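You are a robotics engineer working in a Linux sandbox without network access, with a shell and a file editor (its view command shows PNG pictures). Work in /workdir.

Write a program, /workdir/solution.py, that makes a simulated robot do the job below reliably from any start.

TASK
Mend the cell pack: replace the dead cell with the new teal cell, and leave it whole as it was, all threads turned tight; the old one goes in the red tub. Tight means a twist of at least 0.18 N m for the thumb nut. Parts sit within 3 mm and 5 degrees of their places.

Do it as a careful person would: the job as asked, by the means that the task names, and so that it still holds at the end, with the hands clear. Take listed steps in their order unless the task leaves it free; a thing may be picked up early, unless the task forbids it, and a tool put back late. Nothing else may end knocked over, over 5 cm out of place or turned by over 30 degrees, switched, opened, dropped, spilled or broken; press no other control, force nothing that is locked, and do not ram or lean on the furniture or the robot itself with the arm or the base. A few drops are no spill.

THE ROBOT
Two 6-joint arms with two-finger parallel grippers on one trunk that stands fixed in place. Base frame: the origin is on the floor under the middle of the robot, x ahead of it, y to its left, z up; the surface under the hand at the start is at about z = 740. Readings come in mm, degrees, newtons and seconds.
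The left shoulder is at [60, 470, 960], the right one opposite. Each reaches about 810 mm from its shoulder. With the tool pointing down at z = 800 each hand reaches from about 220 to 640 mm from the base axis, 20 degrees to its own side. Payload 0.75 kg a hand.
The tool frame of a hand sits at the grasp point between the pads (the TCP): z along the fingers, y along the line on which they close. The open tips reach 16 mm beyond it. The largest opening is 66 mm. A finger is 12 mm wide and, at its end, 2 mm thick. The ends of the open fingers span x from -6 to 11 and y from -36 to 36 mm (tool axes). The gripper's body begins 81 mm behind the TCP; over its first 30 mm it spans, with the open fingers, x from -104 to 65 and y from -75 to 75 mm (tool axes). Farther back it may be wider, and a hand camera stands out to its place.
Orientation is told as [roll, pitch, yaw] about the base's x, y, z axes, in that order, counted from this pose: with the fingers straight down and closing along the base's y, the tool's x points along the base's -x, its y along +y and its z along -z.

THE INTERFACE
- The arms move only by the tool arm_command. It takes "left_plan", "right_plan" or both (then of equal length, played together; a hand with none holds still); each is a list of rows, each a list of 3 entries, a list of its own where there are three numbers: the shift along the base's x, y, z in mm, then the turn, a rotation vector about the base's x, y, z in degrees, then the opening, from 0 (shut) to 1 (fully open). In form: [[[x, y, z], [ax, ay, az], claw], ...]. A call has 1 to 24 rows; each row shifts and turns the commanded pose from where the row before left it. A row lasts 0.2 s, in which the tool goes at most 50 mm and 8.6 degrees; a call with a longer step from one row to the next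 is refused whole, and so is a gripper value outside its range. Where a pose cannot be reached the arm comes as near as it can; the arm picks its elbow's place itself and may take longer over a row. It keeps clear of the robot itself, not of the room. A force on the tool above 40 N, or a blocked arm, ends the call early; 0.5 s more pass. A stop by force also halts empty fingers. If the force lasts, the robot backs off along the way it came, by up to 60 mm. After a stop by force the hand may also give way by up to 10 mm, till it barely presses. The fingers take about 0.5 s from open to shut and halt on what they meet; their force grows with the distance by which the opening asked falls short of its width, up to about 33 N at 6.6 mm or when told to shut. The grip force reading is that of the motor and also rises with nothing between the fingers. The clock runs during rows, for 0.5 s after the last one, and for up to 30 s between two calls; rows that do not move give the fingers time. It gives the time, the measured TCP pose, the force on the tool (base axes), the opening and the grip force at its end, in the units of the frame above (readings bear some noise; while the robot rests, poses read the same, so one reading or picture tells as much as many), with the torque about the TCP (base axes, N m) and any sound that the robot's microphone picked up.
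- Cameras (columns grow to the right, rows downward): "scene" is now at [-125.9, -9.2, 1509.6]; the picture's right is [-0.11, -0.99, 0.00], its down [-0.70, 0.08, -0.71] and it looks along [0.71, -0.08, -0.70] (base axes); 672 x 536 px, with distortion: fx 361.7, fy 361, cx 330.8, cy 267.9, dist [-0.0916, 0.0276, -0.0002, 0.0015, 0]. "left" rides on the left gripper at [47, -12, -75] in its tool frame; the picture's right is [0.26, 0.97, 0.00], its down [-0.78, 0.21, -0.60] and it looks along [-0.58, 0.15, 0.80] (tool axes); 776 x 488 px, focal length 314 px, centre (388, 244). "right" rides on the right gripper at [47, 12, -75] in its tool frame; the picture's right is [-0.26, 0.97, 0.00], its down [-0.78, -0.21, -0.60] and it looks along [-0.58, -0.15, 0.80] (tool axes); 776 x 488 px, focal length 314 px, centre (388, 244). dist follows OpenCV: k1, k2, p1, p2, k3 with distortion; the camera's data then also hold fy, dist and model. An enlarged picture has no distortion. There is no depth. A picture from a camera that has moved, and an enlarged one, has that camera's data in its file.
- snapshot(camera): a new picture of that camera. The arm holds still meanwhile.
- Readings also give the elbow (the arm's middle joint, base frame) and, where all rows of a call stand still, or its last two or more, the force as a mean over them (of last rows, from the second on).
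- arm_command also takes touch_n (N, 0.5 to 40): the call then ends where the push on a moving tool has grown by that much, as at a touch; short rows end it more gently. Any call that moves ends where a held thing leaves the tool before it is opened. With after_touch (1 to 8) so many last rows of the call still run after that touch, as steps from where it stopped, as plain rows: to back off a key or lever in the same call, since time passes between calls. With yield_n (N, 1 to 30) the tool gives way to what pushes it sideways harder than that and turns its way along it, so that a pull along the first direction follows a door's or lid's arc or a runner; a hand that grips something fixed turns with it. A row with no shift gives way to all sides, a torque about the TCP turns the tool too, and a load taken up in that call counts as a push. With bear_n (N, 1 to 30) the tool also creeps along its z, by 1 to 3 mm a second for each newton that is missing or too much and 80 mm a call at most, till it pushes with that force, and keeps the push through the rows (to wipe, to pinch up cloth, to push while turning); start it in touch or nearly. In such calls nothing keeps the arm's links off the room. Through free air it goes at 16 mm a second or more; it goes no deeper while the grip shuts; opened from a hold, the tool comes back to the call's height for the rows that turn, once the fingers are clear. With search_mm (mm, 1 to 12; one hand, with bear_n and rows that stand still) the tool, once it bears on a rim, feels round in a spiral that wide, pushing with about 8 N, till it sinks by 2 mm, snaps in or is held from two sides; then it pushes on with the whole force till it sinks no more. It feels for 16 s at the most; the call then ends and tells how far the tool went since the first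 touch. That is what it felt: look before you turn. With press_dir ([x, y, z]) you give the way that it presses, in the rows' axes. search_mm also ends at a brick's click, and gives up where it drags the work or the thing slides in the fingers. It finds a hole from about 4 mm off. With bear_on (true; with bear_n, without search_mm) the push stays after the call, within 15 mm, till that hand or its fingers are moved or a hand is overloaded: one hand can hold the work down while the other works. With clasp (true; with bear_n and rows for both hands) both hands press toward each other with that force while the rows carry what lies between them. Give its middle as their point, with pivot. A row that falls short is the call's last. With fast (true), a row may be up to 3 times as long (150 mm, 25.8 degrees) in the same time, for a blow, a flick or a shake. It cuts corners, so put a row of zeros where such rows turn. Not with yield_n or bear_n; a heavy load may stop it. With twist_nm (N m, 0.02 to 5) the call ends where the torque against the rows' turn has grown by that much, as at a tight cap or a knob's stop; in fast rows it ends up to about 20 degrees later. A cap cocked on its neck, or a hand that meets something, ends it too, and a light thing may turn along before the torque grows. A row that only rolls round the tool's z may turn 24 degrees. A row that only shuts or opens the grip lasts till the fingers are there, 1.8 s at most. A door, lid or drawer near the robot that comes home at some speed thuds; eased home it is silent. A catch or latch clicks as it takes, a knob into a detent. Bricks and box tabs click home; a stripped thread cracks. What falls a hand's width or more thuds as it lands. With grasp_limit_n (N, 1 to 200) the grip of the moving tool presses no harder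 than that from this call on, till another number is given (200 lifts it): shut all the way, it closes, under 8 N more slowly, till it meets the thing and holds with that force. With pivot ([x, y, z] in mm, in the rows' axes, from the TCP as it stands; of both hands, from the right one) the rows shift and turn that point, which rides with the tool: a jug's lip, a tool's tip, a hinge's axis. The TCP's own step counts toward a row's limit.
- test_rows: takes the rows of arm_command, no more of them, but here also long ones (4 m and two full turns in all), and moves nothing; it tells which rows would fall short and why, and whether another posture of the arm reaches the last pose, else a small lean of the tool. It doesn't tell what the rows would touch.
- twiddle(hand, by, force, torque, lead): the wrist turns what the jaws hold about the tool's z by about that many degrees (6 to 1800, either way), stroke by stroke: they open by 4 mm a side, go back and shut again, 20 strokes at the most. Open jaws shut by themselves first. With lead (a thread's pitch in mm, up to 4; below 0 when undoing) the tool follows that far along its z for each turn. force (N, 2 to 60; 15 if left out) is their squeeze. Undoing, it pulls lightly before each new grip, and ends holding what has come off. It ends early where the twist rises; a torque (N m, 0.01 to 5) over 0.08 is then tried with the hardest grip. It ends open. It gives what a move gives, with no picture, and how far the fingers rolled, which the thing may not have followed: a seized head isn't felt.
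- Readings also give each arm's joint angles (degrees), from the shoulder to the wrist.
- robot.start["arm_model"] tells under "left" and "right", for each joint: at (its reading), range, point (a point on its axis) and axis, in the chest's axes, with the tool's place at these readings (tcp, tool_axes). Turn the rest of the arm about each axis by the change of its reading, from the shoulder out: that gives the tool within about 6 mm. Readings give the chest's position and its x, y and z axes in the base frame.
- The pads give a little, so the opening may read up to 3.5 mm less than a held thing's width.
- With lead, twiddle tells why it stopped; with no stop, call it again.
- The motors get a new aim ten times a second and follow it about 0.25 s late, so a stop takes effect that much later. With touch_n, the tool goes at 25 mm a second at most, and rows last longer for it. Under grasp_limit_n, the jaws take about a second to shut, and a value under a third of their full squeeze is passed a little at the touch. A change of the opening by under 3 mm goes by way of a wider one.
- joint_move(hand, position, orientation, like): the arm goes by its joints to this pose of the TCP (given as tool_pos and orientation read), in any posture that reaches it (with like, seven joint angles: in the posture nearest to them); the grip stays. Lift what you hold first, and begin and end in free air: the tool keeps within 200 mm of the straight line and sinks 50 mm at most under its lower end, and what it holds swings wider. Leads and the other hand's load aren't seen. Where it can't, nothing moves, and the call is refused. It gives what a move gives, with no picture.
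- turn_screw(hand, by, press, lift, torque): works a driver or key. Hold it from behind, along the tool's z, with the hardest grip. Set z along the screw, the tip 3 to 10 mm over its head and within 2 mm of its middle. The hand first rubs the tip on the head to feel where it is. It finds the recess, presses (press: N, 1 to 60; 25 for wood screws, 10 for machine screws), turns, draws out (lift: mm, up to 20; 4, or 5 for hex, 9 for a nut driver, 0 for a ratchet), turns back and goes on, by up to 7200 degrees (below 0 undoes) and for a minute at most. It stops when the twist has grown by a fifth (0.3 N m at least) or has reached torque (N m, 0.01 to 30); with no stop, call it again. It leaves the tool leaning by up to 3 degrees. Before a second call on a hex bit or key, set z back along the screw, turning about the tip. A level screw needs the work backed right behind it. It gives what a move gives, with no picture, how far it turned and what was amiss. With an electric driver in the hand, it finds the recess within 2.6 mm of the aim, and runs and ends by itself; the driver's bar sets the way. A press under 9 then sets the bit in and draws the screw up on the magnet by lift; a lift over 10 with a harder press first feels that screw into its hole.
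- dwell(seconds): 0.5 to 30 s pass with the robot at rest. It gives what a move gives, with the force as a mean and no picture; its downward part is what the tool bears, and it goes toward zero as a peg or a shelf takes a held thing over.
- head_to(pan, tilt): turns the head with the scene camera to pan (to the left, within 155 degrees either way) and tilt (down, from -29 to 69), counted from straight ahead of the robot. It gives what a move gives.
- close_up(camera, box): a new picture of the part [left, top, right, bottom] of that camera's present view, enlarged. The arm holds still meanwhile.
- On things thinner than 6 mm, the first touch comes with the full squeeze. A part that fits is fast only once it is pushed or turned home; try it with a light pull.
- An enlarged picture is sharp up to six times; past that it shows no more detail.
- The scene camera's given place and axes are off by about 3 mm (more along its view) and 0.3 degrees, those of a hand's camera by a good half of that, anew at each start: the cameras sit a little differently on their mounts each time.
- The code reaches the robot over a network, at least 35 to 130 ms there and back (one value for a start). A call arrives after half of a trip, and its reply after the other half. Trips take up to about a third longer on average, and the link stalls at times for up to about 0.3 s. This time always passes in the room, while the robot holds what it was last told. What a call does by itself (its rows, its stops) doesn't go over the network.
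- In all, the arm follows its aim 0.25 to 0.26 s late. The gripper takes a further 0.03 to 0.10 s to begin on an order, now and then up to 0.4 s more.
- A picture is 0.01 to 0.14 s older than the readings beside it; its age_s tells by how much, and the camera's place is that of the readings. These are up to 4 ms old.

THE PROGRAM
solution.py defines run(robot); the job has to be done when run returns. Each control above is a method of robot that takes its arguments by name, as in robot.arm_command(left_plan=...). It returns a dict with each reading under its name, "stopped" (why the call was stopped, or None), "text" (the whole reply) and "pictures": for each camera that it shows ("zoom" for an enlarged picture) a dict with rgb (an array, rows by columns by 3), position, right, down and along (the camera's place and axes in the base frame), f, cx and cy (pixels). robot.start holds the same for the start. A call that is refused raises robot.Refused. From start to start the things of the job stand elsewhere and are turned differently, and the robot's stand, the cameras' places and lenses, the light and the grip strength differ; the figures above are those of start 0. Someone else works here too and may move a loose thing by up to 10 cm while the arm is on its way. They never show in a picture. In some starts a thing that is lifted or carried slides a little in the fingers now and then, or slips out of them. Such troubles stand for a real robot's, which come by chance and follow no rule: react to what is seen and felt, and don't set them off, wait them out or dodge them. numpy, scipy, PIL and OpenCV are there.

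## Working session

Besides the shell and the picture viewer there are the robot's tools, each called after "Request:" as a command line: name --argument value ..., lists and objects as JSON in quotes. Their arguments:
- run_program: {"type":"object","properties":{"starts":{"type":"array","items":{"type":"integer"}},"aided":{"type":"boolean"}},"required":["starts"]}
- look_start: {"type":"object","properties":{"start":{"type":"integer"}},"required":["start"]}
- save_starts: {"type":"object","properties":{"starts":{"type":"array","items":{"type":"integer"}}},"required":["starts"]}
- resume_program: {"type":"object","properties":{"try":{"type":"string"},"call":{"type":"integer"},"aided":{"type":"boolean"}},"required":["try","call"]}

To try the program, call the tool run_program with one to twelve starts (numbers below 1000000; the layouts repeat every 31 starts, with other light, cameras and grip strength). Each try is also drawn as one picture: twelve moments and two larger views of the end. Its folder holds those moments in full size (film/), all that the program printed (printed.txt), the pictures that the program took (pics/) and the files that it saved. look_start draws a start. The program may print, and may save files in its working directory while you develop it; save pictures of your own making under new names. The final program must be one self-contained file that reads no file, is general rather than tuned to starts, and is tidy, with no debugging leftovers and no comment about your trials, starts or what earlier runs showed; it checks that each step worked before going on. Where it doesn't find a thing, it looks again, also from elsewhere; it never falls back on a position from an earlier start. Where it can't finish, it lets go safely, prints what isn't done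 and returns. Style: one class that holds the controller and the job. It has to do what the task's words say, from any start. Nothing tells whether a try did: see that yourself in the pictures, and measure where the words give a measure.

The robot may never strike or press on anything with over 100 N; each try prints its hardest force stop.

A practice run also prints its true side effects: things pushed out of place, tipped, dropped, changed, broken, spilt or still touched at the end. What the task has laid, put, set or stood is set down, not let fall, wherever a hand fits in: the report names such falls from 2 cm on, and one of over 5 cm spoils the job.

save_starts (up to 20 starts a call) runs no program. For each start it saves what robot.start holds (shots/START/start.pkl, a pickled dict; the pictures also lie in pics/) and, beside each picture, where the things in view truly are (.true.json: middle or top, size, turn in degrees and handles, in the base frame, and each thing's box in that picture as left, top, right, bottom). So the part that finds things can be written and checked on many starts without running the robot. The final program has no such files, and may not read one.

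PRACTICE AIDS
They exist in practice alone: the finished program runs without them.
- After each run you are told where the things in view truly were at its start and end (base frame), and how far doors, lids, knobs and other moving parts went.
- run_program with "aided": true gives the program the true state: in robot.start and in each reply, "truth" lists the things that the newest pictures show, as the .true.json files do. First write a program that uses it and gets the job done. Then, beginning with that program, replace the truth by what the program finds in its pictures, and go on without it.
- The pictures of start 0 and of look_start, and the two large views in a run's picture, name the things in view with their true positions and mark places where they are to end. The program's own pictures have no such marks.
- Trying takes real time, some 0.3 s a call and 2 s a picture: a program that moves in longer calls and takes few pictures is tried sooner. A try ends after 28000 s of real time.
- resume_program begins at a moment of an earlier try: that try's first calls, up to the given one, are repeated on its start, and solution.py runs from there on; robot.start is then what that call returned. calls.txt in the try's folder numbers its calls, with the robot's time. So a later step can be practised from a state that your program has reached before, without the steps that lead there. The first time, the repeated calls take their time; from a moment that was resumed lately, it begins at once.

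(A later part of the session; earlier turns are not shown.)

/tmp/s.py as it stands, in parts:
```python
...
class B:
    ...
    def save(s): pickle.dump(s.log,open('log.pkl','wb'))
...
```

Request:
run_program --starts '[2025,2026,2027,2028,2029,2030,2031,2032,2033,2034,2035,2036]'

```text
start 2025: the program ran to its end; ended at 1018 s after 525 calls; force stops 0; side effects: none; picture: runs/065_start2025/film.png
truly, at the start (base frame, mm): cell pack base middle [549.0, 216.0, 794.0], turned -122.0 degrees; teal cell middle [584.0, 271.0, 785.0], turned -122.0 degrees; teal cell middle [570.0, 249.0, 785.0], turned -122.0 degrees; teal cell middle [556.0, 227.0, 785.0], turned -122.0 degrees; teal cell middle [558.0, 29.0, 772.0], turned -151.0 degrees; teal cell middle [529.0, 183.0, 785.0], turned -122.0 degrees; teal cell middle [515.0, 161.0, 785.0], turned -122.0 degrees; cell spacer middle [549.0, 216.0, 805.0], turned -122.0 degrees; charge board middle [549.0, 216.0, 823.0], turned -122.0 degrees; pack cover middle [549.0, 216.0, 832.0], turned -122.0 degrees; thumb nut middle [600.0, 297.0, 844.0], turned -122.0 degrees; thumb nut middle [499.0, 135.0, 844.0], turned -122.0 degrees; dead cell middle [543.0, 205.0, 785.0], turned -122.0 degrees; red tub top [432.0, -128.0, 744.0], turned -90.0 degrees; reject tub middle [432.0, -128.0, 757.0], turned -90.0 degrees; cell holder middle [587.0, -128.0, 750.0], turned -90.0 degrees
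truly, at the end (base frame, mm): cell pack base middle [549.0, 215.0, 794.0], turned -122.0 degrees; teal cell middle [584.0, 269.0, 785.0], turned -122.0 degrees; teal cell middle [570.0, 248.0, 785.0], turned -122.0 degrees; teal cell middle [556.0, 226.0, 785.0], turned -122.0 degrees; teal cell middle [542.0, 204.0, 785.0], turned 50.0 degrees; teal cell middle [528.0, 182.0, 785.0], turned -122.0 degrees; teal cell middle [514.0, 160.0, 785.0], turned -122.0 degrees; cell spacer middle [548.0, 215.0, 805.0], turned -122.0 degrees; charge board middle [549.0, 215.0, 823.0], turned -122.0 degrees; pack cover middle [549.0, 215.0, 832.0], turned -122.0 degrees; thumb nut middle [600.0, 296.0, 844.0], turned -162.0 degrees; thumb nut middle [498.0, 134.0, 844.0], turned 159.0 degrees; dead cell middle [437.0, -141.0, 753.0], turned -179.0 degrees; red tub top [432.0, -128.0, 744.0], turned -90.0 degrees; spacer ring middle [387.0, 632.0, 760.0], turned -90.0 degrees; turbine casing middle [412.0, 525.0, 762.0], turned 180.0 degrees
the board has slipped from the fingers; trying again
The pack is mended.

start 2026: the program ran to its end; ended at 930 s after 451 calls; force stops 0; side effects: none; picture: runs/065_start2026/film.png
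truly, at the start (base frame, mm): cell pack base middle [434.0, 95.0, 794.0], turned -131.0 degrees; teal cell middle [477.0, 144.0, 785.0], turned -131.0 degrees; teal cell middle [460.0, 125.0, 785.0], turned -131.0 degrees; teal cell middle [443.0, 105.0, 785.0], turned -131.0 degrees; teal cell middle [530.0, -115.0, 772.0], turned 168.0 degrees; teal cell middle [408.0, 66.0, 785.0], turned -131.0 degrees; teal cell middle [391.0, 47.0, 785.0], turned -131.0 degrees; cell spacer middle [434.0, 95.0, 805.0], turned -131.0 degrees; charge board middle [434.0, 96.0, 823.0], turned -131.0 degrees; pack cover middle [434.0, 95.0, 832.0], turned -131.0 degrees; thumb nut middle [498.0, 167.0, 844.0], turned -131.0 degrees; thumb nut middle [370.0, 23.0, 844.0], turned -131.0 degrees; dead cell middle [425.0, 86.0, 785.0], turned -131.0 degrees; red tub top [399.0, -161.0, 744.0], turned -110.0 degrees; reject tub middle [399.0, -161.0, 757.0], turned -110.0 degrees; turbine casing middle [362.0, 425.0, 762.0], turned 180.0 degrees
truly, at the end (base frame, mm): cell pack base middle [432.0, 96.0, 794.0], turned -131.0 degrees; teal cell middle [475.0, 144.0, 785.0], turned -131.0 degrees; teal cell middle [458.0, 125.0, 785.0], turned -131.0 degrees; teal cell middle [441.0, 106.0, 785.0], turned -131.0 degrees; teal cell middle [424.0, 87.0, 785.0], turned 123.0 degrees; teal cell middle [407.0, 67.0, 785.0], turned -131.0 degrees; teal cell middle [390.0, 47.0, 785.0], turned -131.0 degrees; cell spacer middle [432.0, 96.0, 805.0], turned -131.0 degrees; charge board middle [432.0, 96.0, 823.0], turned -131.0 degrees; pack cover middle [432.0, 96.0, 832.0], turned -131.0 degrees; thumb nut middle [495.0, 168.0, 844.0], turned 99.0 degrees; thumb nut middle [369.0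, 24.0, 844.0], turned 119.0 degrees; dead cell middle [412.0, -175.0, 753.0], turned 17.0 degrees; red tub top [399.0, -161.0, 744.0], turned -110.0 degrees; spacer ring middle [337.0, 532.0, 760.0], turned -90.0 degrees; spacer ring middle [395.0, 532.0, 760.0], turned -90.0 degrees
The pack is mended.

start 2027: the program ran to its end; ended at 894 s after 431 calls; force stops 0; side effects: none; picture: runs/065_start2027/film.png
truly, at the start (base frame, mm): cell pack base middle [465.0, 239.0, 794.0], turned -99.0 degrees; teal cell middle [475.0, 304.0, 785.0], turned -99.0 degrees; teal cell middle [471.0, 278.0, 785.0], turned -99.0 degrees; teal cell middle [467.0, 252.0, 785.0], turned -99.0 degrees; teal cell middle [575.0, 134.0, 772.0], turned 104.0 degrees; teal cell middle [458.0, 201.0, 785.0], turned -99.0 degrees; teal cell middle [454.0, 175.0, 785.0], turned -99.0 degrees; cell spacer middle [465.0, 239.0, 805.0], turned -99.0 degrees; charge board middle [464.0, 239.0, 823.0], turned -99.0 degrees; pack cover middle [465.0, 239.0, 832.0], turned -99.0 degrees; thumb nut middle [480.0, 334.0, 844.0], turned -99.0 degrees; thumb nut middle [449.0, 145.0, 844.0], turned -99.0 degrees; dead cell middle [463.0, 227.0, 785.0], turned -99.0 degrees; red tub top [432.0, -78.0, 744.0], turned -90.0 degrees; reject tub middle [432.0, -78.0, 757.0], turned -90.0 degrees; turbine casing middle [412.0, 575.0, 762.0], turned -180.0 degrees
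truly, at the end (base frame, mm): cell pack base middle [464.0, 239.0, 794.0], turned -100.0 degrees; teal cell middle [475.0, 303.0, 785.0], turned -100.0 degrees; teal cell middle [470.0, 277.0, 785.0], turned -100.0 degrees; teal cell middle [466.0, 252.0, 785.0], turned -100.0 degrees; teal cell middle [462.0, 226.0, 785.0], turned 54.0 degrees; teal cell middle [457.0, 200.0, 785.0], turned -100.0 degrees; teal cell middle [453.0, 175.0, 785.0], turned -100.0 degrees; cell spacer middle [464.0, 239.0, 805.0], turned -100.0 degrees; charge board middle [462.0, 239.0, 823.0], turned -100.0 degrees; pack cover middle [463.0, 239.0, 832.0], turned -100.0 degrees; thumb nut middle [480.0, 333.0, 844.0], turned 119.0 degrees; thumb nut middle [447.0, 144.0, 844.0], turned 145.0 degrees; dead cell middle [431.0, -103.0, 753.0], turned 175.0 degrees; red tub top [432.0, -78.0, 744.0], turned -90.0 degrees; turbine casing middle [412.0, 575.0, 762.0], turned -180.0 degrees; spacer ring middle [387.0, 682.0, 760.0], turned -90.0 degrees
The pack is mended.

start 2028: the program ran to its end; ended at 884 s after 457 calls; force stops 0; side effects: none; picture: runs/065_start2028/film.png
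truly, at the start (base frame, mm): cell pack base middle [526.0, 211.0, 794.0], turned -68.0 degrees; teal cell middle [501.0, 271.0, 785.0], turned -68.0 degrees; teal cell middle [511.0, 247.0, 785.0], turned -68.0 degrees; teal cell middle [521.0, 223.0, 785.0], turned -68.0 degrees; teal cell middle [580.0, 24.0, 772.0], turned 15.0 degrees; teal cell middle [540.0, 175.0, 785.0], turned -68.0 degrees; teal cell middle [550.0, 150.0, 785.0], turned -68.0 degrees; cell spacer middle [526.0, 211.0, 805.0], turned -68.0 degrees; charge board middle [525.0, 210.0, 823.0], turned -68.0 degrees; pack cover middle [526.0, 211.0, 832.0], turned -68.0 degrees; thumb nut middle [489.0, 299.0, 844.0], turned -68.0 degrees; thumb nut middle [562.0, 122.0, 844.0], turned -68.0 degrees; dead cell middle [531.0, 199.0, 785.0], turned -68.0 degrees; red tub top [447.0, -20.0, 744.0], turned 59.0 degrees; reject tub middle [447.0, -20.0, 757.0], turned 59.0 degrees; turbine casing middle [412.0, 525.0, 762.0], turned 180.0 degrees
truly, at the end (base frame, mm): cell pack base middle [527.0, 213.0, 794.0], turned -67.0 degrees; teal cell middle [502.0, 273.0, 785.0], turned -67.0 degrees; teal cell middle [512.0, 249.0, 785.0], turned -67.0 degrees; teal cell middle [522.0, 225.0, 785.0], turned -67.0 degrees; teal cell middle [532.0, 201.0, 785.0], turned 99.0 degrees; teal cell middle [542.0, 177.0, 785.0], turned -67.0 degrees; teal cell middle [552.0, 154.0, 785.0], turned -67.0 degrees; cell spacer middle [527.0, 214.0, 805.0], turned -67.0 degrees; charge board middle [526.0, 213.0, 823.0], turned -67.0 degrees; pack cover middle [527.0, 213.0, 832.0], turned -67.0 degrees; thumb nut middle [489.0, 301.0, 844.0], turned -109.0 degrees; thumb nut middle [564.0, 124.0, 844.0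], turned -98.0 degrees; dead cell middle [451.0, -49.0, 753.0], turned 179.0 degrees; red tub top [447.0, -20.0, 744.0], turned 59.0 degrees; spacer ring middle [387.0, 632.0, 760.0], turned -90.0 degrees; turbine casing middle [412.0, 525.0, 762.0], turned 180.0 degrees
The pack is mended.

start 2029: the program ran to its end; ended at 958 s after 449 calls; force stops 0; side effects: none; picture: runs/065_start2029/film.png
truly, at the start (base frame, mm): cell pack base middle [442.0, 135.0, 794.0], turned -95.0 degrees; teal cell middle [448.0, 200.0, 785.0], turned -95.0 degrees; teal cell middle [445.0, 174.0, 785.0], turned -95.0 degrees; teal cell middle [443.0, 148.0, 785.0], turned -95.0 degrees; teal cell middle [527.0, -71.0, 772.0], turned -83.0 degrees; teal cell middle [438.0, 96.0, 785.0], turned -95.0 degrees; teal cell middle [436.0, 70.0, 785.0], turned -95.0 degrees; cell spacer middle [442.0, 135.0, 805.0], turned -95.0 degrees; charge board middle [441.0, 135.0, 823.0], turned -95.0 degrees; pack cover middle [442.0, 135.0, 832.0], turned -95.0 degrees; thumb nut middle [451.0, 231.0, 844.0], turned -95.0 degrees; thumb nut middle [433.0, 40.0, 844.0], turned -95.0 degrees; dead cell middle [441.0, 122.0, 785.0], turned -95.0 degrees; red tub top [382.0, -178.0, 744.0], turned -90.0 degrees; reject tub middle [382.0, -178.0, 757.0], turned -90.0 degrees; cell holder middle [537.0, -178.0, 750.0], turned -90.0 degrees
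truly, at the end (base frame, mm): cell pack base middle [443.0, 135.0, 794.0], turned -95.0 degrees; teal cell middle [449.0, 199.0, 785.0], turned -95.0 degrees; teal cell middle [447.0, 173.0, 785.0], turned -95.0 degrees; teal cell middle [444.0, 148.0, 785.0], turned -95.0 degrees; teal cell middle [443.0, 123.0, 785.0], turned 8.0 degrees; teal cell middle [440.0, 96.0, 785.0], turned -95.0 degrees; teal cell middle [438.0, 70.0, 785.0], turned -95.0 degrees; cell spacer middle [444.0, 135.0, 805.0], turned -95.0 degrees; charge board middle [443.0, 135.0, 823.0], turned -95.0 degrees; pack cover middle [444.0, 135.0, 832.0], turned -95.0 degrees; thumb nut middle [451.0, 231.0, 844.0], turned 19.0 degrees; thumb nut middle [435.0, 39.0, 844.0], turned 176.0 degrees; dead cell middle [385.0, -184.0, 753.0], turned -174.0 degrees; red tub top [382.0, -178.0, 744.0], turned -90.0 degrees; spacer ring middle [337.0, 582.0, 760.0], turned -90.0 degrees; turbine casing middle [362.0, 475.0, 762.0], turned 180.0 degrees
The pack is mended.

start 2030: the program ran to its end; ended at 924 s after 467 calls; force stops 0; side effects: none; picture: runs/065_start2030/film.png
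truly, at the start (base frame, mm): cell pack base middle [453.0, 52.0, 794.0], turned -89.0 degrees; teal cell middle [451.0, 117.0, 785.0], turned -89.0 degrees; teal cell middle [452.0, 91.0, 785.0], turned -89.0 degrees; teal cell middle [452.0, 65.0, 785.0], turned -89.0 degrees; teal cell middle [565.0, -54.0, 772.0], turned 152.0 degrees; teal cell middle [454.0, 13.0, 785.0], turned -89.0 degrees; teal cell middle [454.0, -13.0, 785.0], turned -89.0 degrees; cell spacer middle [453.0, 52.0, 805.0], turned -89.0 degrees; charge board middle [452.0, 52.0, 823.0], turned -89.0 degrees; pack cover middle [453.0, 52.0, 832.0], turned -89.0 degrees; thumb nut middle [451.0, 148.0, 844.0], turned -89.0 degrees; thumb nut middle [455.0, -44.0, 844.0], turned -89.0 degrees; dead cell middle [453.0, 39.0, 785.0], turned -89.0 degrees; red tub top [382.0, -228.0, 744.0], turned -90.0 degrees; reject tub middle [382.0, -228.0, 757.0], turned -90.0 degrees; turbine casing middle [362.0, 425.0, 762.0], turned 180.0 degrees
truly, at the end (base frame, mm): cell pack base middle [452.0, 53.0, 794.0], turned -89.0 degrees; teal cell middle [450.0, 117.0, 785.0], turned -89.0 degrees; teal cell middle [451.0, 92.0, 785.0], turned -89.0 degrees; teal cell middle [452.0, 66.0, 785.0], turned -89.0 degrees; teal cell middle [452.0, 40.0, 785.0], turned 160.0 degrees; teal cell middle [453.0, 14.0, 785.0], turned -89.0 degrees; teal cell middle [453.0, -12.0, 785.0], turned -89.0 degrees; cell spacer middle [452.0, 53.0, 805.0], turned -89.0 degrees; charge board middle [451.0, 52.0, 823.0], turned -89.0 degrees; pack cover middle [452.0, 52.0, 832.0], turned -89.0 degrees; thumb nut middle [450.0, 149.0, 844.0], turned -154.0 degrees; thumb nut middle [454.0, -43.0, 844.0], turned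 -128.0 degrees; dead cell middle [390.0, -234.0, 753.0], turned -155.0 degrees; red tub top [382.0, -228.0, 744.0], turned -90.0 degrees; spacer ring middle [337.0, 532.0, 760.0], turned -90.0 degrees; spacer ring middle [395.0, 532.0, 760.0], turned -90.0 degrees
the cover has slipped from the fingers; trying again
The pack is mended.

start 2031: the program ran to its end; ended at 789 s after 389 calls; force stops 0; side effects: none; picture: runs/065_start2031/film.png
truly, at the start (base frame, mm): cell pack base middle [472.0, 326.0, 794.0], turned -145.0 degrees; teal cell middle [525.0, 363.0, 785.0], turned -145.0 degrees; teal cell middle [504.0, 348.0, 785.0], turned -145.0 degrees; teal cell middle [483.0, 333.0, 785.0], turned -145.0 degrees; teal cell middle [317.0, 151.0, 772.0], turned -109.0 degrees; teal cell middle [440.0, 303.0, 785.0], turned -145.0 degrees; teal cell middle [419.0, 288.0, 785.0], turned -145.0 degrees; cell spacer middle [472.0, 326.0, 805.0], turned -145.0 degrees; charge board middle [472.0, 326.0, 823.0], turned -145.0 degrees; pack cover middle [472.0, 326.0, 832.0], turned -145.0 degrees; thumb nut middle [551.0, 381.0, 844.0], turned -145.0 degrees; thumb nut middle [394.0, 270.0, 844.0], turned -145.0 degrees; dead cell middle [462.0, 318.0, 785.0], turned -145.0 degrees; red tub top [414.0, -71.0, 744.0], turned -105.0 degrees; processor cooler middle [477.0, -545.0, 757.0], turned -90.0 degrees; turbine casing middle [362.0, 575.0, 762.0], turned 180.0 degrees
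truly, at the end (base frame, mm): cell pack base middle [472.0, 326.0, 794.0], turned -144.0 degrees; teal cell middle [525.0, 364.0, 785.0], turned -144.0 degrees; teal cell middle [504.0, 349.0, 785.0], turned -144.0 degrees; teal cell middle [483.0, 334.0, 785.0], turned -144.0 degrees; teal cell middle [462.0, 319.0, 785.0], turned -10.0 degrees; teal cell middle [441.0, 303.0, 785.0], turned -144.0 degrees; teal cell middle [420.0, 288.0, 785.0], turned -144.0 degrees; cell spacer middle [473.0, 326.0, 805.0], turned -144.0 degrees; pack cover middle [473.0, 325.0, 832.0], turned -144.0 degrees; thumb nut middle [550.0, 382.0, 844.0], turned 141.0 degrees; thumb nut middle [395.0, 270.0, 844.0], turned 123.0 degrees; dead cell middle [426.0, -81.0, 753.0], turned -107.0 degrees; red tub top [414.0, -71.0, 744.0], turned -105.0 degrees; turbine casing middle [362.0, 575.0, 762.0], turned 180.0 degrees; spacer ring middle [337.0, 682.0, 760.0], turned -90.0 degrees; spacer ring middle [395.0, 682.0, 760.0], turned -90.0 degrees
The pack is mended.

start 2032: the program ran to its end; ended at 935 s after 453 calls; force stops 0; side effects: none; picture: runs/065_start2032/film.png
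truly, at the start (base frame, mm): cell pack base middle [455.0, 97.0, 794.0], turned -117.0 degrees; teal cell middle [485.0, 155.0, 785.0], turned -117.0 degrees; teal cell middle [473.0, 131.0, 785.0], turned -117.0 degrees; teal cell middle [461.0, 108.0, 785.0], turned -117.0 degrees; teal cell middle [621.0, 148.0, 772.0], turned -23.0 degrees; teal cell middle [437.0, 62.0, 785.0], turned -117.0 degrees; teal cell middle [425.0, 39.0, 785.0], turned -117.0 degrees; cell spacer middle [455.0, 97.0, 805.0], turned -117.0 degrees; charge board middle [455.0, 97.0, 823.0], turned -117.0 degrees; pack cover middle [455.0, 97.0, 832.0], turned -117.0 degrees; thumb nut middle [499.0, 182.0, 844.0], turned -117.0 degrees; thumb nut middle [411.0, 12.0, 844.0], turned -117.0 degrees; dead cell middle [449.0, 85.0, 785.0], turned -117.0 degrees; red tub top [382.0, -128.0, 744.0], turned -90.0 degrees; reject tub middle [382.0, -128.0, 757.0], turned -90.0 degrees; cell holder middle [537.0, -128.0, 750.0], turned -90.0 degrees
truly, at the end (base frame, mm): cell pack base middle [457.0, 99.0, 794.0], turned -117.0 degrees; teal cell middle [487.0, 157.0, 785.0], turned -117.0 degrees; teal cell middle [475.0, 135.0, 785.0], turned -116.0 degrees; teal cell middle [463.0, 111.0, 785.0], turned -117.0 degrees; teal cell middle [451.0, 88.0, 785.0], turned -15.0 degrees; teal cell middle [440.0, 65.0, 785.0], turned -117.0 degrees; teal cell middle [428.0, 42.0, 785.0], turned -117.0 degrees; cell spacer middle [457.0, 100.0, 805.0], turned -117.0 degrees; charge board middle [457.0, 100.0, 823.0], turned -117.0 degrees; pack cover middle [458.0, 100.0, 832.0], turned -117.0 degrees; thumb nut middle [501.0, 185.0, 844.0], turned 117.0 degrees; thumb nut middle [414.0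, 14.0, 844.0], turned -163.0 degrees; dead cell middle [374.0, -150.0, 753.0], turned 170.0 degrees; red tub top [382.0, -128.0, 744.0], turned -90.0 degrees; turbine casing middle [362.0, 525.0, 762.0], turned -180.0 degrees; spacer ring middle [337.0, 632.0, 760.0], turned -90.0 degrees
The pack is mended.

start 2033: the program ran to its end; ended at 1081 s after 514 calls; force stops 0; side effects: none; picture: runs/065_start2033/film.png
truly, at the start (base frame, mm): cell pack base middle [560.0, 164.0, 794.0], turned -124.0 degrees; teal cell middle [596.0, 217.0, 785.0], turned -124.0 degrees; teal cell middle [582.0, 196.0, 785.0], turned -124.0 degrees; teal cell middle [567.0, 174.0, 785.0], turned -124.0 degrees; teal cell middle [694.0, -73.0, 772.0], turned -179.0 degrees; teal cell middle [538.0, 131.0, 785.0], turned -124.0 degrees; teal cell middle [523.0, 110.0, 785.0], turned -124.0 degrees; cell spacer middle [560.0, 164.0, 805.0], turned -124.0 degrees; charge board middle [559.0, 164.0, 823.0], turned -124.0 degrees; pack cover middle [560.0, 164.0, 832.0], turned -124.0 degrees; thumb nut middle [613.0, 243.0, 844.0], turned -124.0 degrees; thumb nut middle [506.0, 84.0, 844.0], turned -124.0 degrees; dead cell middle [552.0, 153.0, 785.0], turned -124.0 degrees; red tub top [510.0, -36.0, 744.0], turned 10.0 degrees; reject tub middle [510.0, -36.0, 757.0], turned 10.0 degrees; turbine casing middle [462.0, 475.0, 762.0], turned 180.0 degrees
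truly, at the end (base frame, mm): cell pack base middle [559.0, 165.0, 794.0], turned -124.0 degrees; teal cell middle [596.0, 219.0, 785.0], turned -124.0 degrees; teal cell middle [581.0, 198.0, 785.0], turned -124.0 degrees; teal cell middle [567.0, 176.0, 785.0], turned -124.0 degrees; teal cell middle [552.0, 154.0, 785.0], turned -71.0 degrees; teal cell middle [538.0, 133.0, 785.0], turned -124.0 degrees; teal cell middle [523.0, 112.0, 785.0], turned -124.0 degrees; cell spacer middle [560.0, 165.0, 805.0], turned -124.0 degrees; charge board middle [559.0, 165.0, 823.0], turned -124.0 degrees; pack cover middle [560.0, 165.0, 832.0], turned -124.0 degrees; thumb nut middle [613.0, 245.0, 844.0], turned 104.0 degrees; thumb nut middle [505.0, 86.0, 844.0], turned 98.0 degrees; dead cell middle [532.0, -45.0, 753.0], turned 74.0 degrees; red tub top [510.0, -36.0, 744.0], turned 10.0 degrees; spacer ring middle [437.0, 582.0, 760.0], turned -90.0 degrees; turbine casing middle [462.0, 475.0, 762.0], turned 180.0 degrees
the board is not where it was; trying again
The pack is mended.

start 2034: the program ran to its end; ended at 900 s after 448 calls; force stops 0; side effects: none; picture: runs/065_start2034/film.png
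truly, at the start (base frame, mm): cell pack base middle [465.0, 160.0, 794.0], turned -62.0 degrees; teal cell middle [435.0, 218.0, 785.0], turned -62.0 degrees; teal cell middle [447.0, 195.0, 785.0], turned -62.0 degrees; teal cell middle [459.0, 172.0, 785.0], turned -62.0 degrees; teal cell middle [668.0, 84.0, 772.0], turned -92.0 degrees; teal cell middle [483.0, 126.0, 785.0], turned -62.0 degrees; teal cell middle [496.0, 103.0, 785.0], turned -62.0 degrees; cell spacer middle [465.0, 160.0, 805.0], turned -62.0 degrees; charge board middle [465.0, 160.0, 823.0], turned -62.0 degrees; pack cover middle [465.0, 160.0, 832.0], turned -62.0 degrees; thumb nut middle [420.0, 245.0, 844.0], turned -62.0 degrees; thumb nut middle [510.0, 75.0, 844.0], turned -62.0 degrees; dead cell middle [471.0, 149.0, 785.0], turned -62.0 degrees; red tub top [432.0, -128.0, 744.0], turned -90.0 degrees; reject tub middle [432.0, -128.0, 757.0], turned -90.0 degrees; turbine casing middle [412.0, 525.0, 762.0], turned -180.0 degrees
truly, at the end (base frame, mm): cell pack base middle [466.0, 161.0, 794.0], turned -61.0 degrees; teal cell middle [435.0, 218.0, 785.0], turned -62.0 degrees; teal cell middle [448.0, 196.0, 785.0], turned -62.0 degrees; teal cell middle [460.0, 173.0, 785.0], turned -62.0 degrees; teal cell middle [473.0, 150.0, 785.0], turned -26.0 degrees; teal cell middle [485.0, 127.0, 785.0], turned -62.0 degrees; teal cell middle [497.0, 104.0, 785.0], turned -61.0 degrees; cell spacer middle [467.0, 161.0, 805.0], turned -61.0 degrees; charge board middle [466.0, 161.0, 823.0], turned -62.0 degrees; pack cover middle [467.0, 161.0, 832.0], turned -62.0 degrees; thumb nut middle [420.0, 245.0, 844.0], turned -105.0 degrees; thumb nut middle [512.0, 77.0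, 844.0], turned -85.0 degrees; dead cell middle [445.0, -146.0, 753.0], turned -168.0 degrees; red tub top [432.0, -128.0, 744.0], turned -90.0 degrees; spacer ring middle [387.0, 632.0, 760.0], turned -90.0 degrees; turbine casing middle [412.0, 525.0, 762.0], turned -180.0 degrees
The pack is mended.

start 2035: the program ran to its end; ended at 874 s after 465 calls; force stops 0; side effects: none; picture: runs/065_start2035/film.png
truly, at the start (base frame, mm): cell pack base middle [434.0, 171.0, 794.0], turned -37.0 degrees; teal cell middle [382.0, 210.0, 785.0], turned -37.0 degrees; teal cell middle [403.0, 194.0, 785.0], turned -37.0 degrees; teal cell middle [423.0, 179.0, 785.0], turned -37.0 degrees; teal cell middle [466.0, 26.0, 772.0], turned -141.0 degrees; teal cell middle [465.0, 148.0, 785.0], turned -37.0 degrees; teal cell middle [486.0, 132.0, 785.0], turned -37.0 degrees; cell spacer middle [434.0, 171.0, 805.0], turned -37.0 degrees; charge board middle [434.0, 171.0, 823.0], turned -37.0 degrees; pack cover middle [434.0, 171.0, 832.0], turned -37.0 degrees; thumb nut middle [357.0, 229.0, 844.0], turned -37.0 degrees; thumb nut middle [511.0, 114.0, 844.0], turned -37.0 degrees; dead cell middle [444.0, 163.0, 785.0], turned -37.0 degrees; red tub top [382.0, -78.0, 744.0], turned -90.0 degrees; reject tub middle [382.0, -78.0, 757.0], turned -90.0 degrees; cell holder middle [537.0, -78.0, 750.0], turned -90.0 degrees
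truly, at the end (base frame, mm): cell pack base middle [434.0, 171.0, 794.0], turned -37.0 degrees; teal cell middle [383.0, 209.0, 785.0], turned -37.0 degrees; teal cell middle [403.0, 194.0, 785.0], turned -37.0 degrees; teal cell middle [424.0, 178.0, 785.0], turned -37.0 degrees; teal cell middle [445.0, 162.0, 785.0], turned -132.0 degrees; teal cell middle [466.0, 147.0, 785.0], turned -37.0 degrees; teal cell middle [487.0, 131.0, 785.0], turned -37.0 degrees; cell spacer middle [435.0, 170.0, 805.0], turned -37.0 degrees; charge board middle [434.0, 171.0, 823.0], turned -37.0 degrees; pack cover middle [434.0, 171.0, 832.0], turned -37.0 degrees; thumb nut middle [357.0, 228.0, 844.0], turned 99.0 degrees; thumb nut middle [511.0, 113.0, 844.0], turned 121.0 degrees; dead cell middle [397.0, -107.0, 753.0], turned 70.0 degrees; red tub top [382.0, -78.0, 744.0], turned -90.0 degrees; turbine casing middle [362.0, 575.0, 762.0], turned -180.0 degrees; spacer ring middle [337.0, 682.0, 760.0], turned -90.0 degrees
The pack is mended.

start 2036: the program ran to its end; ended at 1098 s after 521 calls; force stops 0; side effects: none; picture: runs/065_start2036/film.png
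truly, at the start (base frame, mm): cell pack base middle [377.0, 39.0, 794.0], turned -76.0 degrees; teal cell middle [361.0, 102.0, 785.0], turned -76.0 degrees; teal cell middle [367.0, 77.0, 785.0], turned -76.0 degrees; teal cell middle [373.0, 52.0, 785.0], turned -76.0 degrees; teal cell middle [548.0, -15.0, 772.0], turned -95.0 degrees; teal cell middle [386.0, 1.0, 785.0], turned -76.0 degrees; teal cell middle [392.0, -24.0, 785.0], turned -76.0 degrees; cell spacer middle [377.0, 39.0, 805.0], turned -76.0 degrees; charge board middle [376.0, 39.0, 823.0], turned -76.0 degrees; pack cover middle [377.0, 39.0, 832.0], turned -76.0 degrees; thumb nut middle [353.0, 132.0, 844.0], turned -76.0 degrees; thumb nut middle [400.0, -54.0, 844.0], turned -76.0 degrees; dead cell middle [380.0, 26.0, 785.0], turned -76.0 degrees; red tub top [382.0, -228.0, 744.0], turned -90.0 degrees; reject tub middle [382.0, -228.0, 757.0], turned -90.0 degrees; turbine casing middle [362.0, 425.0, 762.0], turned 180.0 degrees
truly, at the end (base frame, mm): cell pack base middle [381.0, 40.0, 794.0], turned -75.0 degrees; teal cell middle [364.0, 103.0, 785.0], turned -75.0 degrees; teal cell middle [371.0, 78.0, 785.0], turned -75.0 degrees; teal cell middle [377.0, 53.0, 785.0], turned -75.0 degrees; teal cell middle [384.0, 28.0, 785.0], turned -48.0 degrees; teal cell middle [391.0, 3.0, 785.0], turned -75.0 degrees; teal cell middle [398.0, -22.0, 785.0], turned -75.0 degrees; cell spacer middle [381.0, 40.0, 805.0], turned -75.0 degrees; charge board middle [380.0, 41.0, 823.0], turned -75.0 degrees; pack cover middle [380.0, 40.0, 832.0], turned -75.0 degrees; thumb nut middle [356.0, 133.0, 844.0], turned 167.0 degrees; thumb nut middle [405.0, -52.0, 844.0], turned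 -106.0 degrees; dead cell middle [382.0, -225.0, 753.0], turned 24.0 degrees; red tub top [382.0, -228.0, 744.0], turned -90.0 degrees; spacer ring middle [337.0, 532.0, 760.0], turned -90.0 degrees; spacer ring middle [395.0, 532.0, 760.0], turned -90.0 degrees
the new cell has slipped from the fingers; trying again
the second nut is not where it was; trying again
The pack is mended.
```

```bash
cd /workdir && md5sum solution.py && grep -H -v "The pack is mended" runs/06[125]_*/printed.txt; python3 - <<'E'
import glob
from PIL import Image, ImageDraw
ds=sorted(glob.glob('runs/062_*')+glob.glob('runs/065_*'))
ims=[]
for d in ds:
    f=sorted(glob.glob(d+'/film/*'))
    im=Image.open(f[-1]).convert('RGB'); W,H=im.size; im=im.crop((int(.11*W),int(.15*H),int(.8*W),int(.72*H))); im=im.resize((480,248)); ImageDraw.Draw(im).text((200,3),d[-4:],fill=(200,0,0)); ims.append(im)
w,h=ims[0].size
M=Image.new('RGB',(4*w,6*h))
for i,im in enumerate(ims): M.paste(im,((i%4)*w,(i//4)*h))
M.save('/tmp/m065.png')
fs=sorted(glob.glob('runs/065_start2031/pics/*_left.png')); fs=[f for f in fs if 215<int(f.split('/')[-1][:3])<290][::2][:8]
M=Image.new('RGB',(4*400,2*252))
for i,f in enumerate(fs):
    im=Image.open(f).convert('RGB').resize((400,252)); ImageDraw.Draw(im).text((5,5),f.split('/')[-1],fill=(255,255,0)); M.paste(im,((i%4)*400,(i//4)*252))
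M.save('/tmp/a.png')
E
```

```text
d54cd44c979932170b429cd866b72507  solution.py
runs/061_start2004/printed.txt:the board is not where it was; trying again
runs/061_start2006/printed.txt:the board has slipped from the fingers; trying again
runs/061_start2011/printed.txt:the first nut is not where it was; trying again
runs/062_start2013/printed.txt:the new cell has slipped from the fingers; trying again
runs/062_start2017/printed.txt:the cover is not where it was; trying again
runs/062_start2019/printed.txt:the board has slipped from the fingers; trying again
runs/062_start2020/printed.txt:the board has slipped from the fingers; trying again
runs/062_start2022/printed.txt:the left arm was stopped in row 7 (left hand): the held thing left the tool; the commanded pose is now the measured one; trying again
runs/062_start2023/printed.txt:the board is not where it was; trying again
runs/065_start2025/printed.txt:the board has slipped from the fingers; trying again
runs/065_start2030/printed.txt:the cover has slipped from the fingers; trying again
runs/065_start2033/printed.txt:the board is not where it was; trying again
runs/065_start2036/printed.txt:the new cell has slipped from the fingers; trying again
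runs/065_start2036/printed.txt:the second nut is not where it was; trying again
```

View /tmp/m065.png

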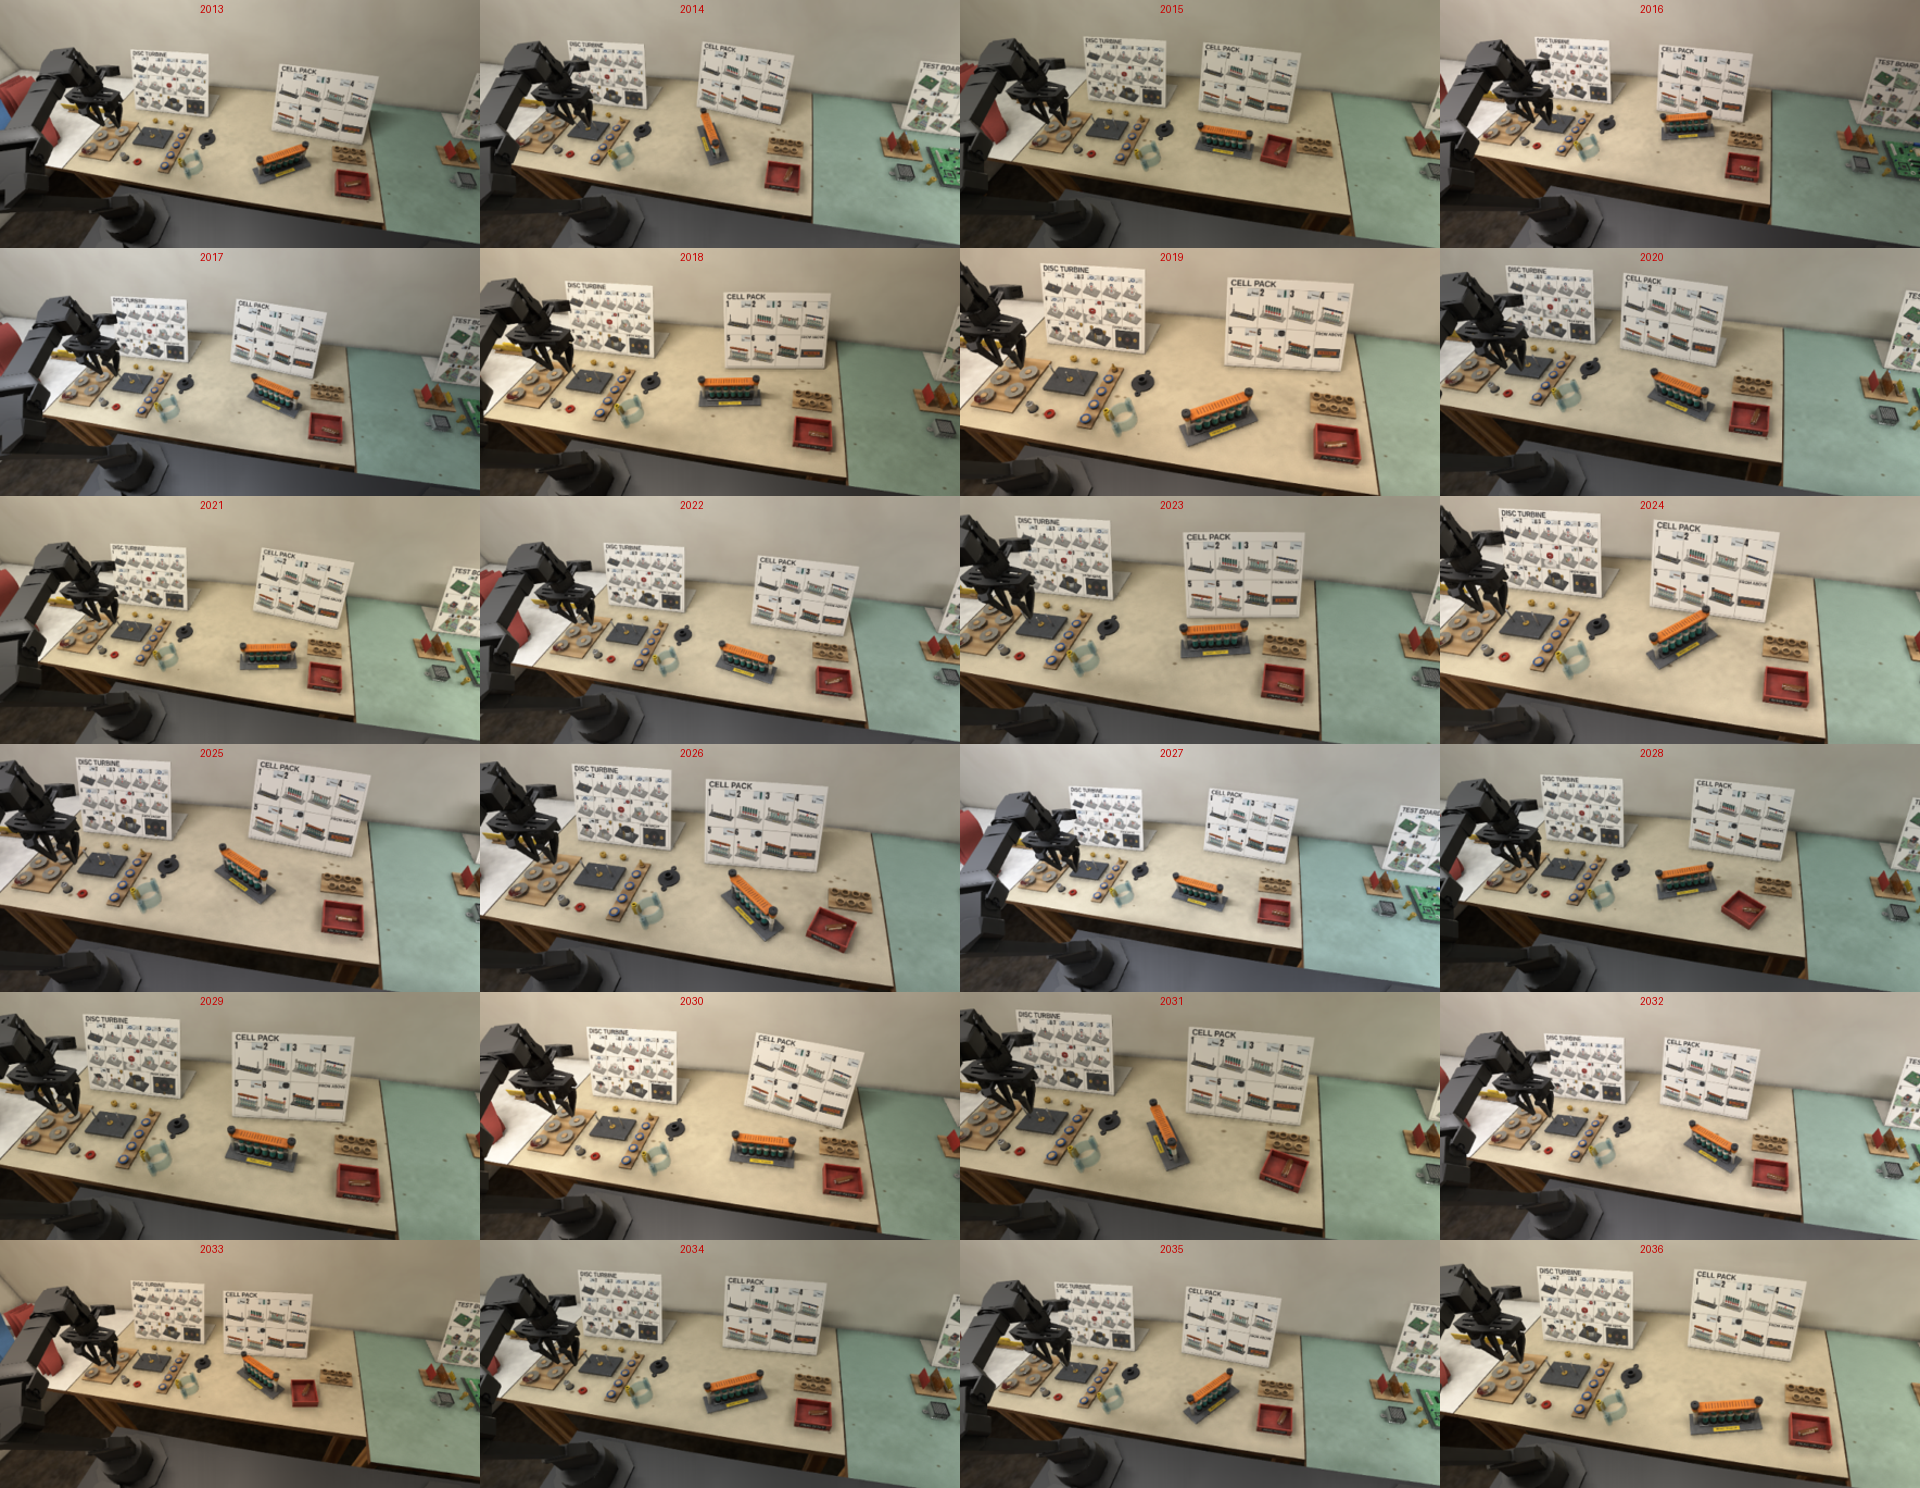

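View /tmp/a.png

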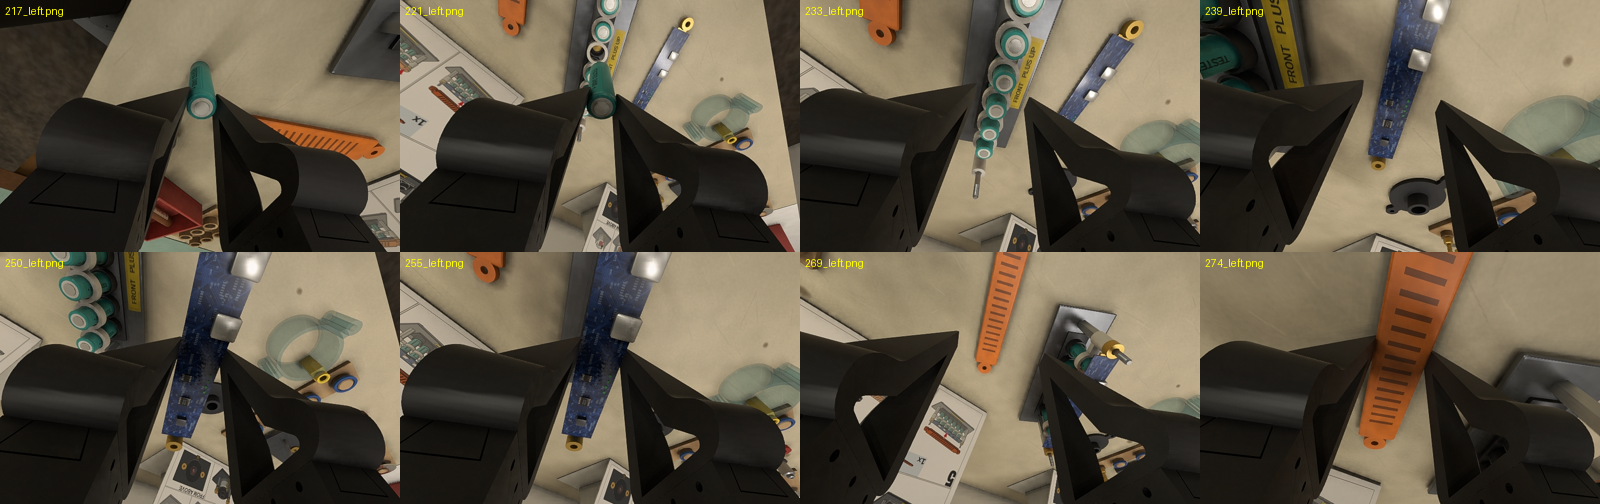

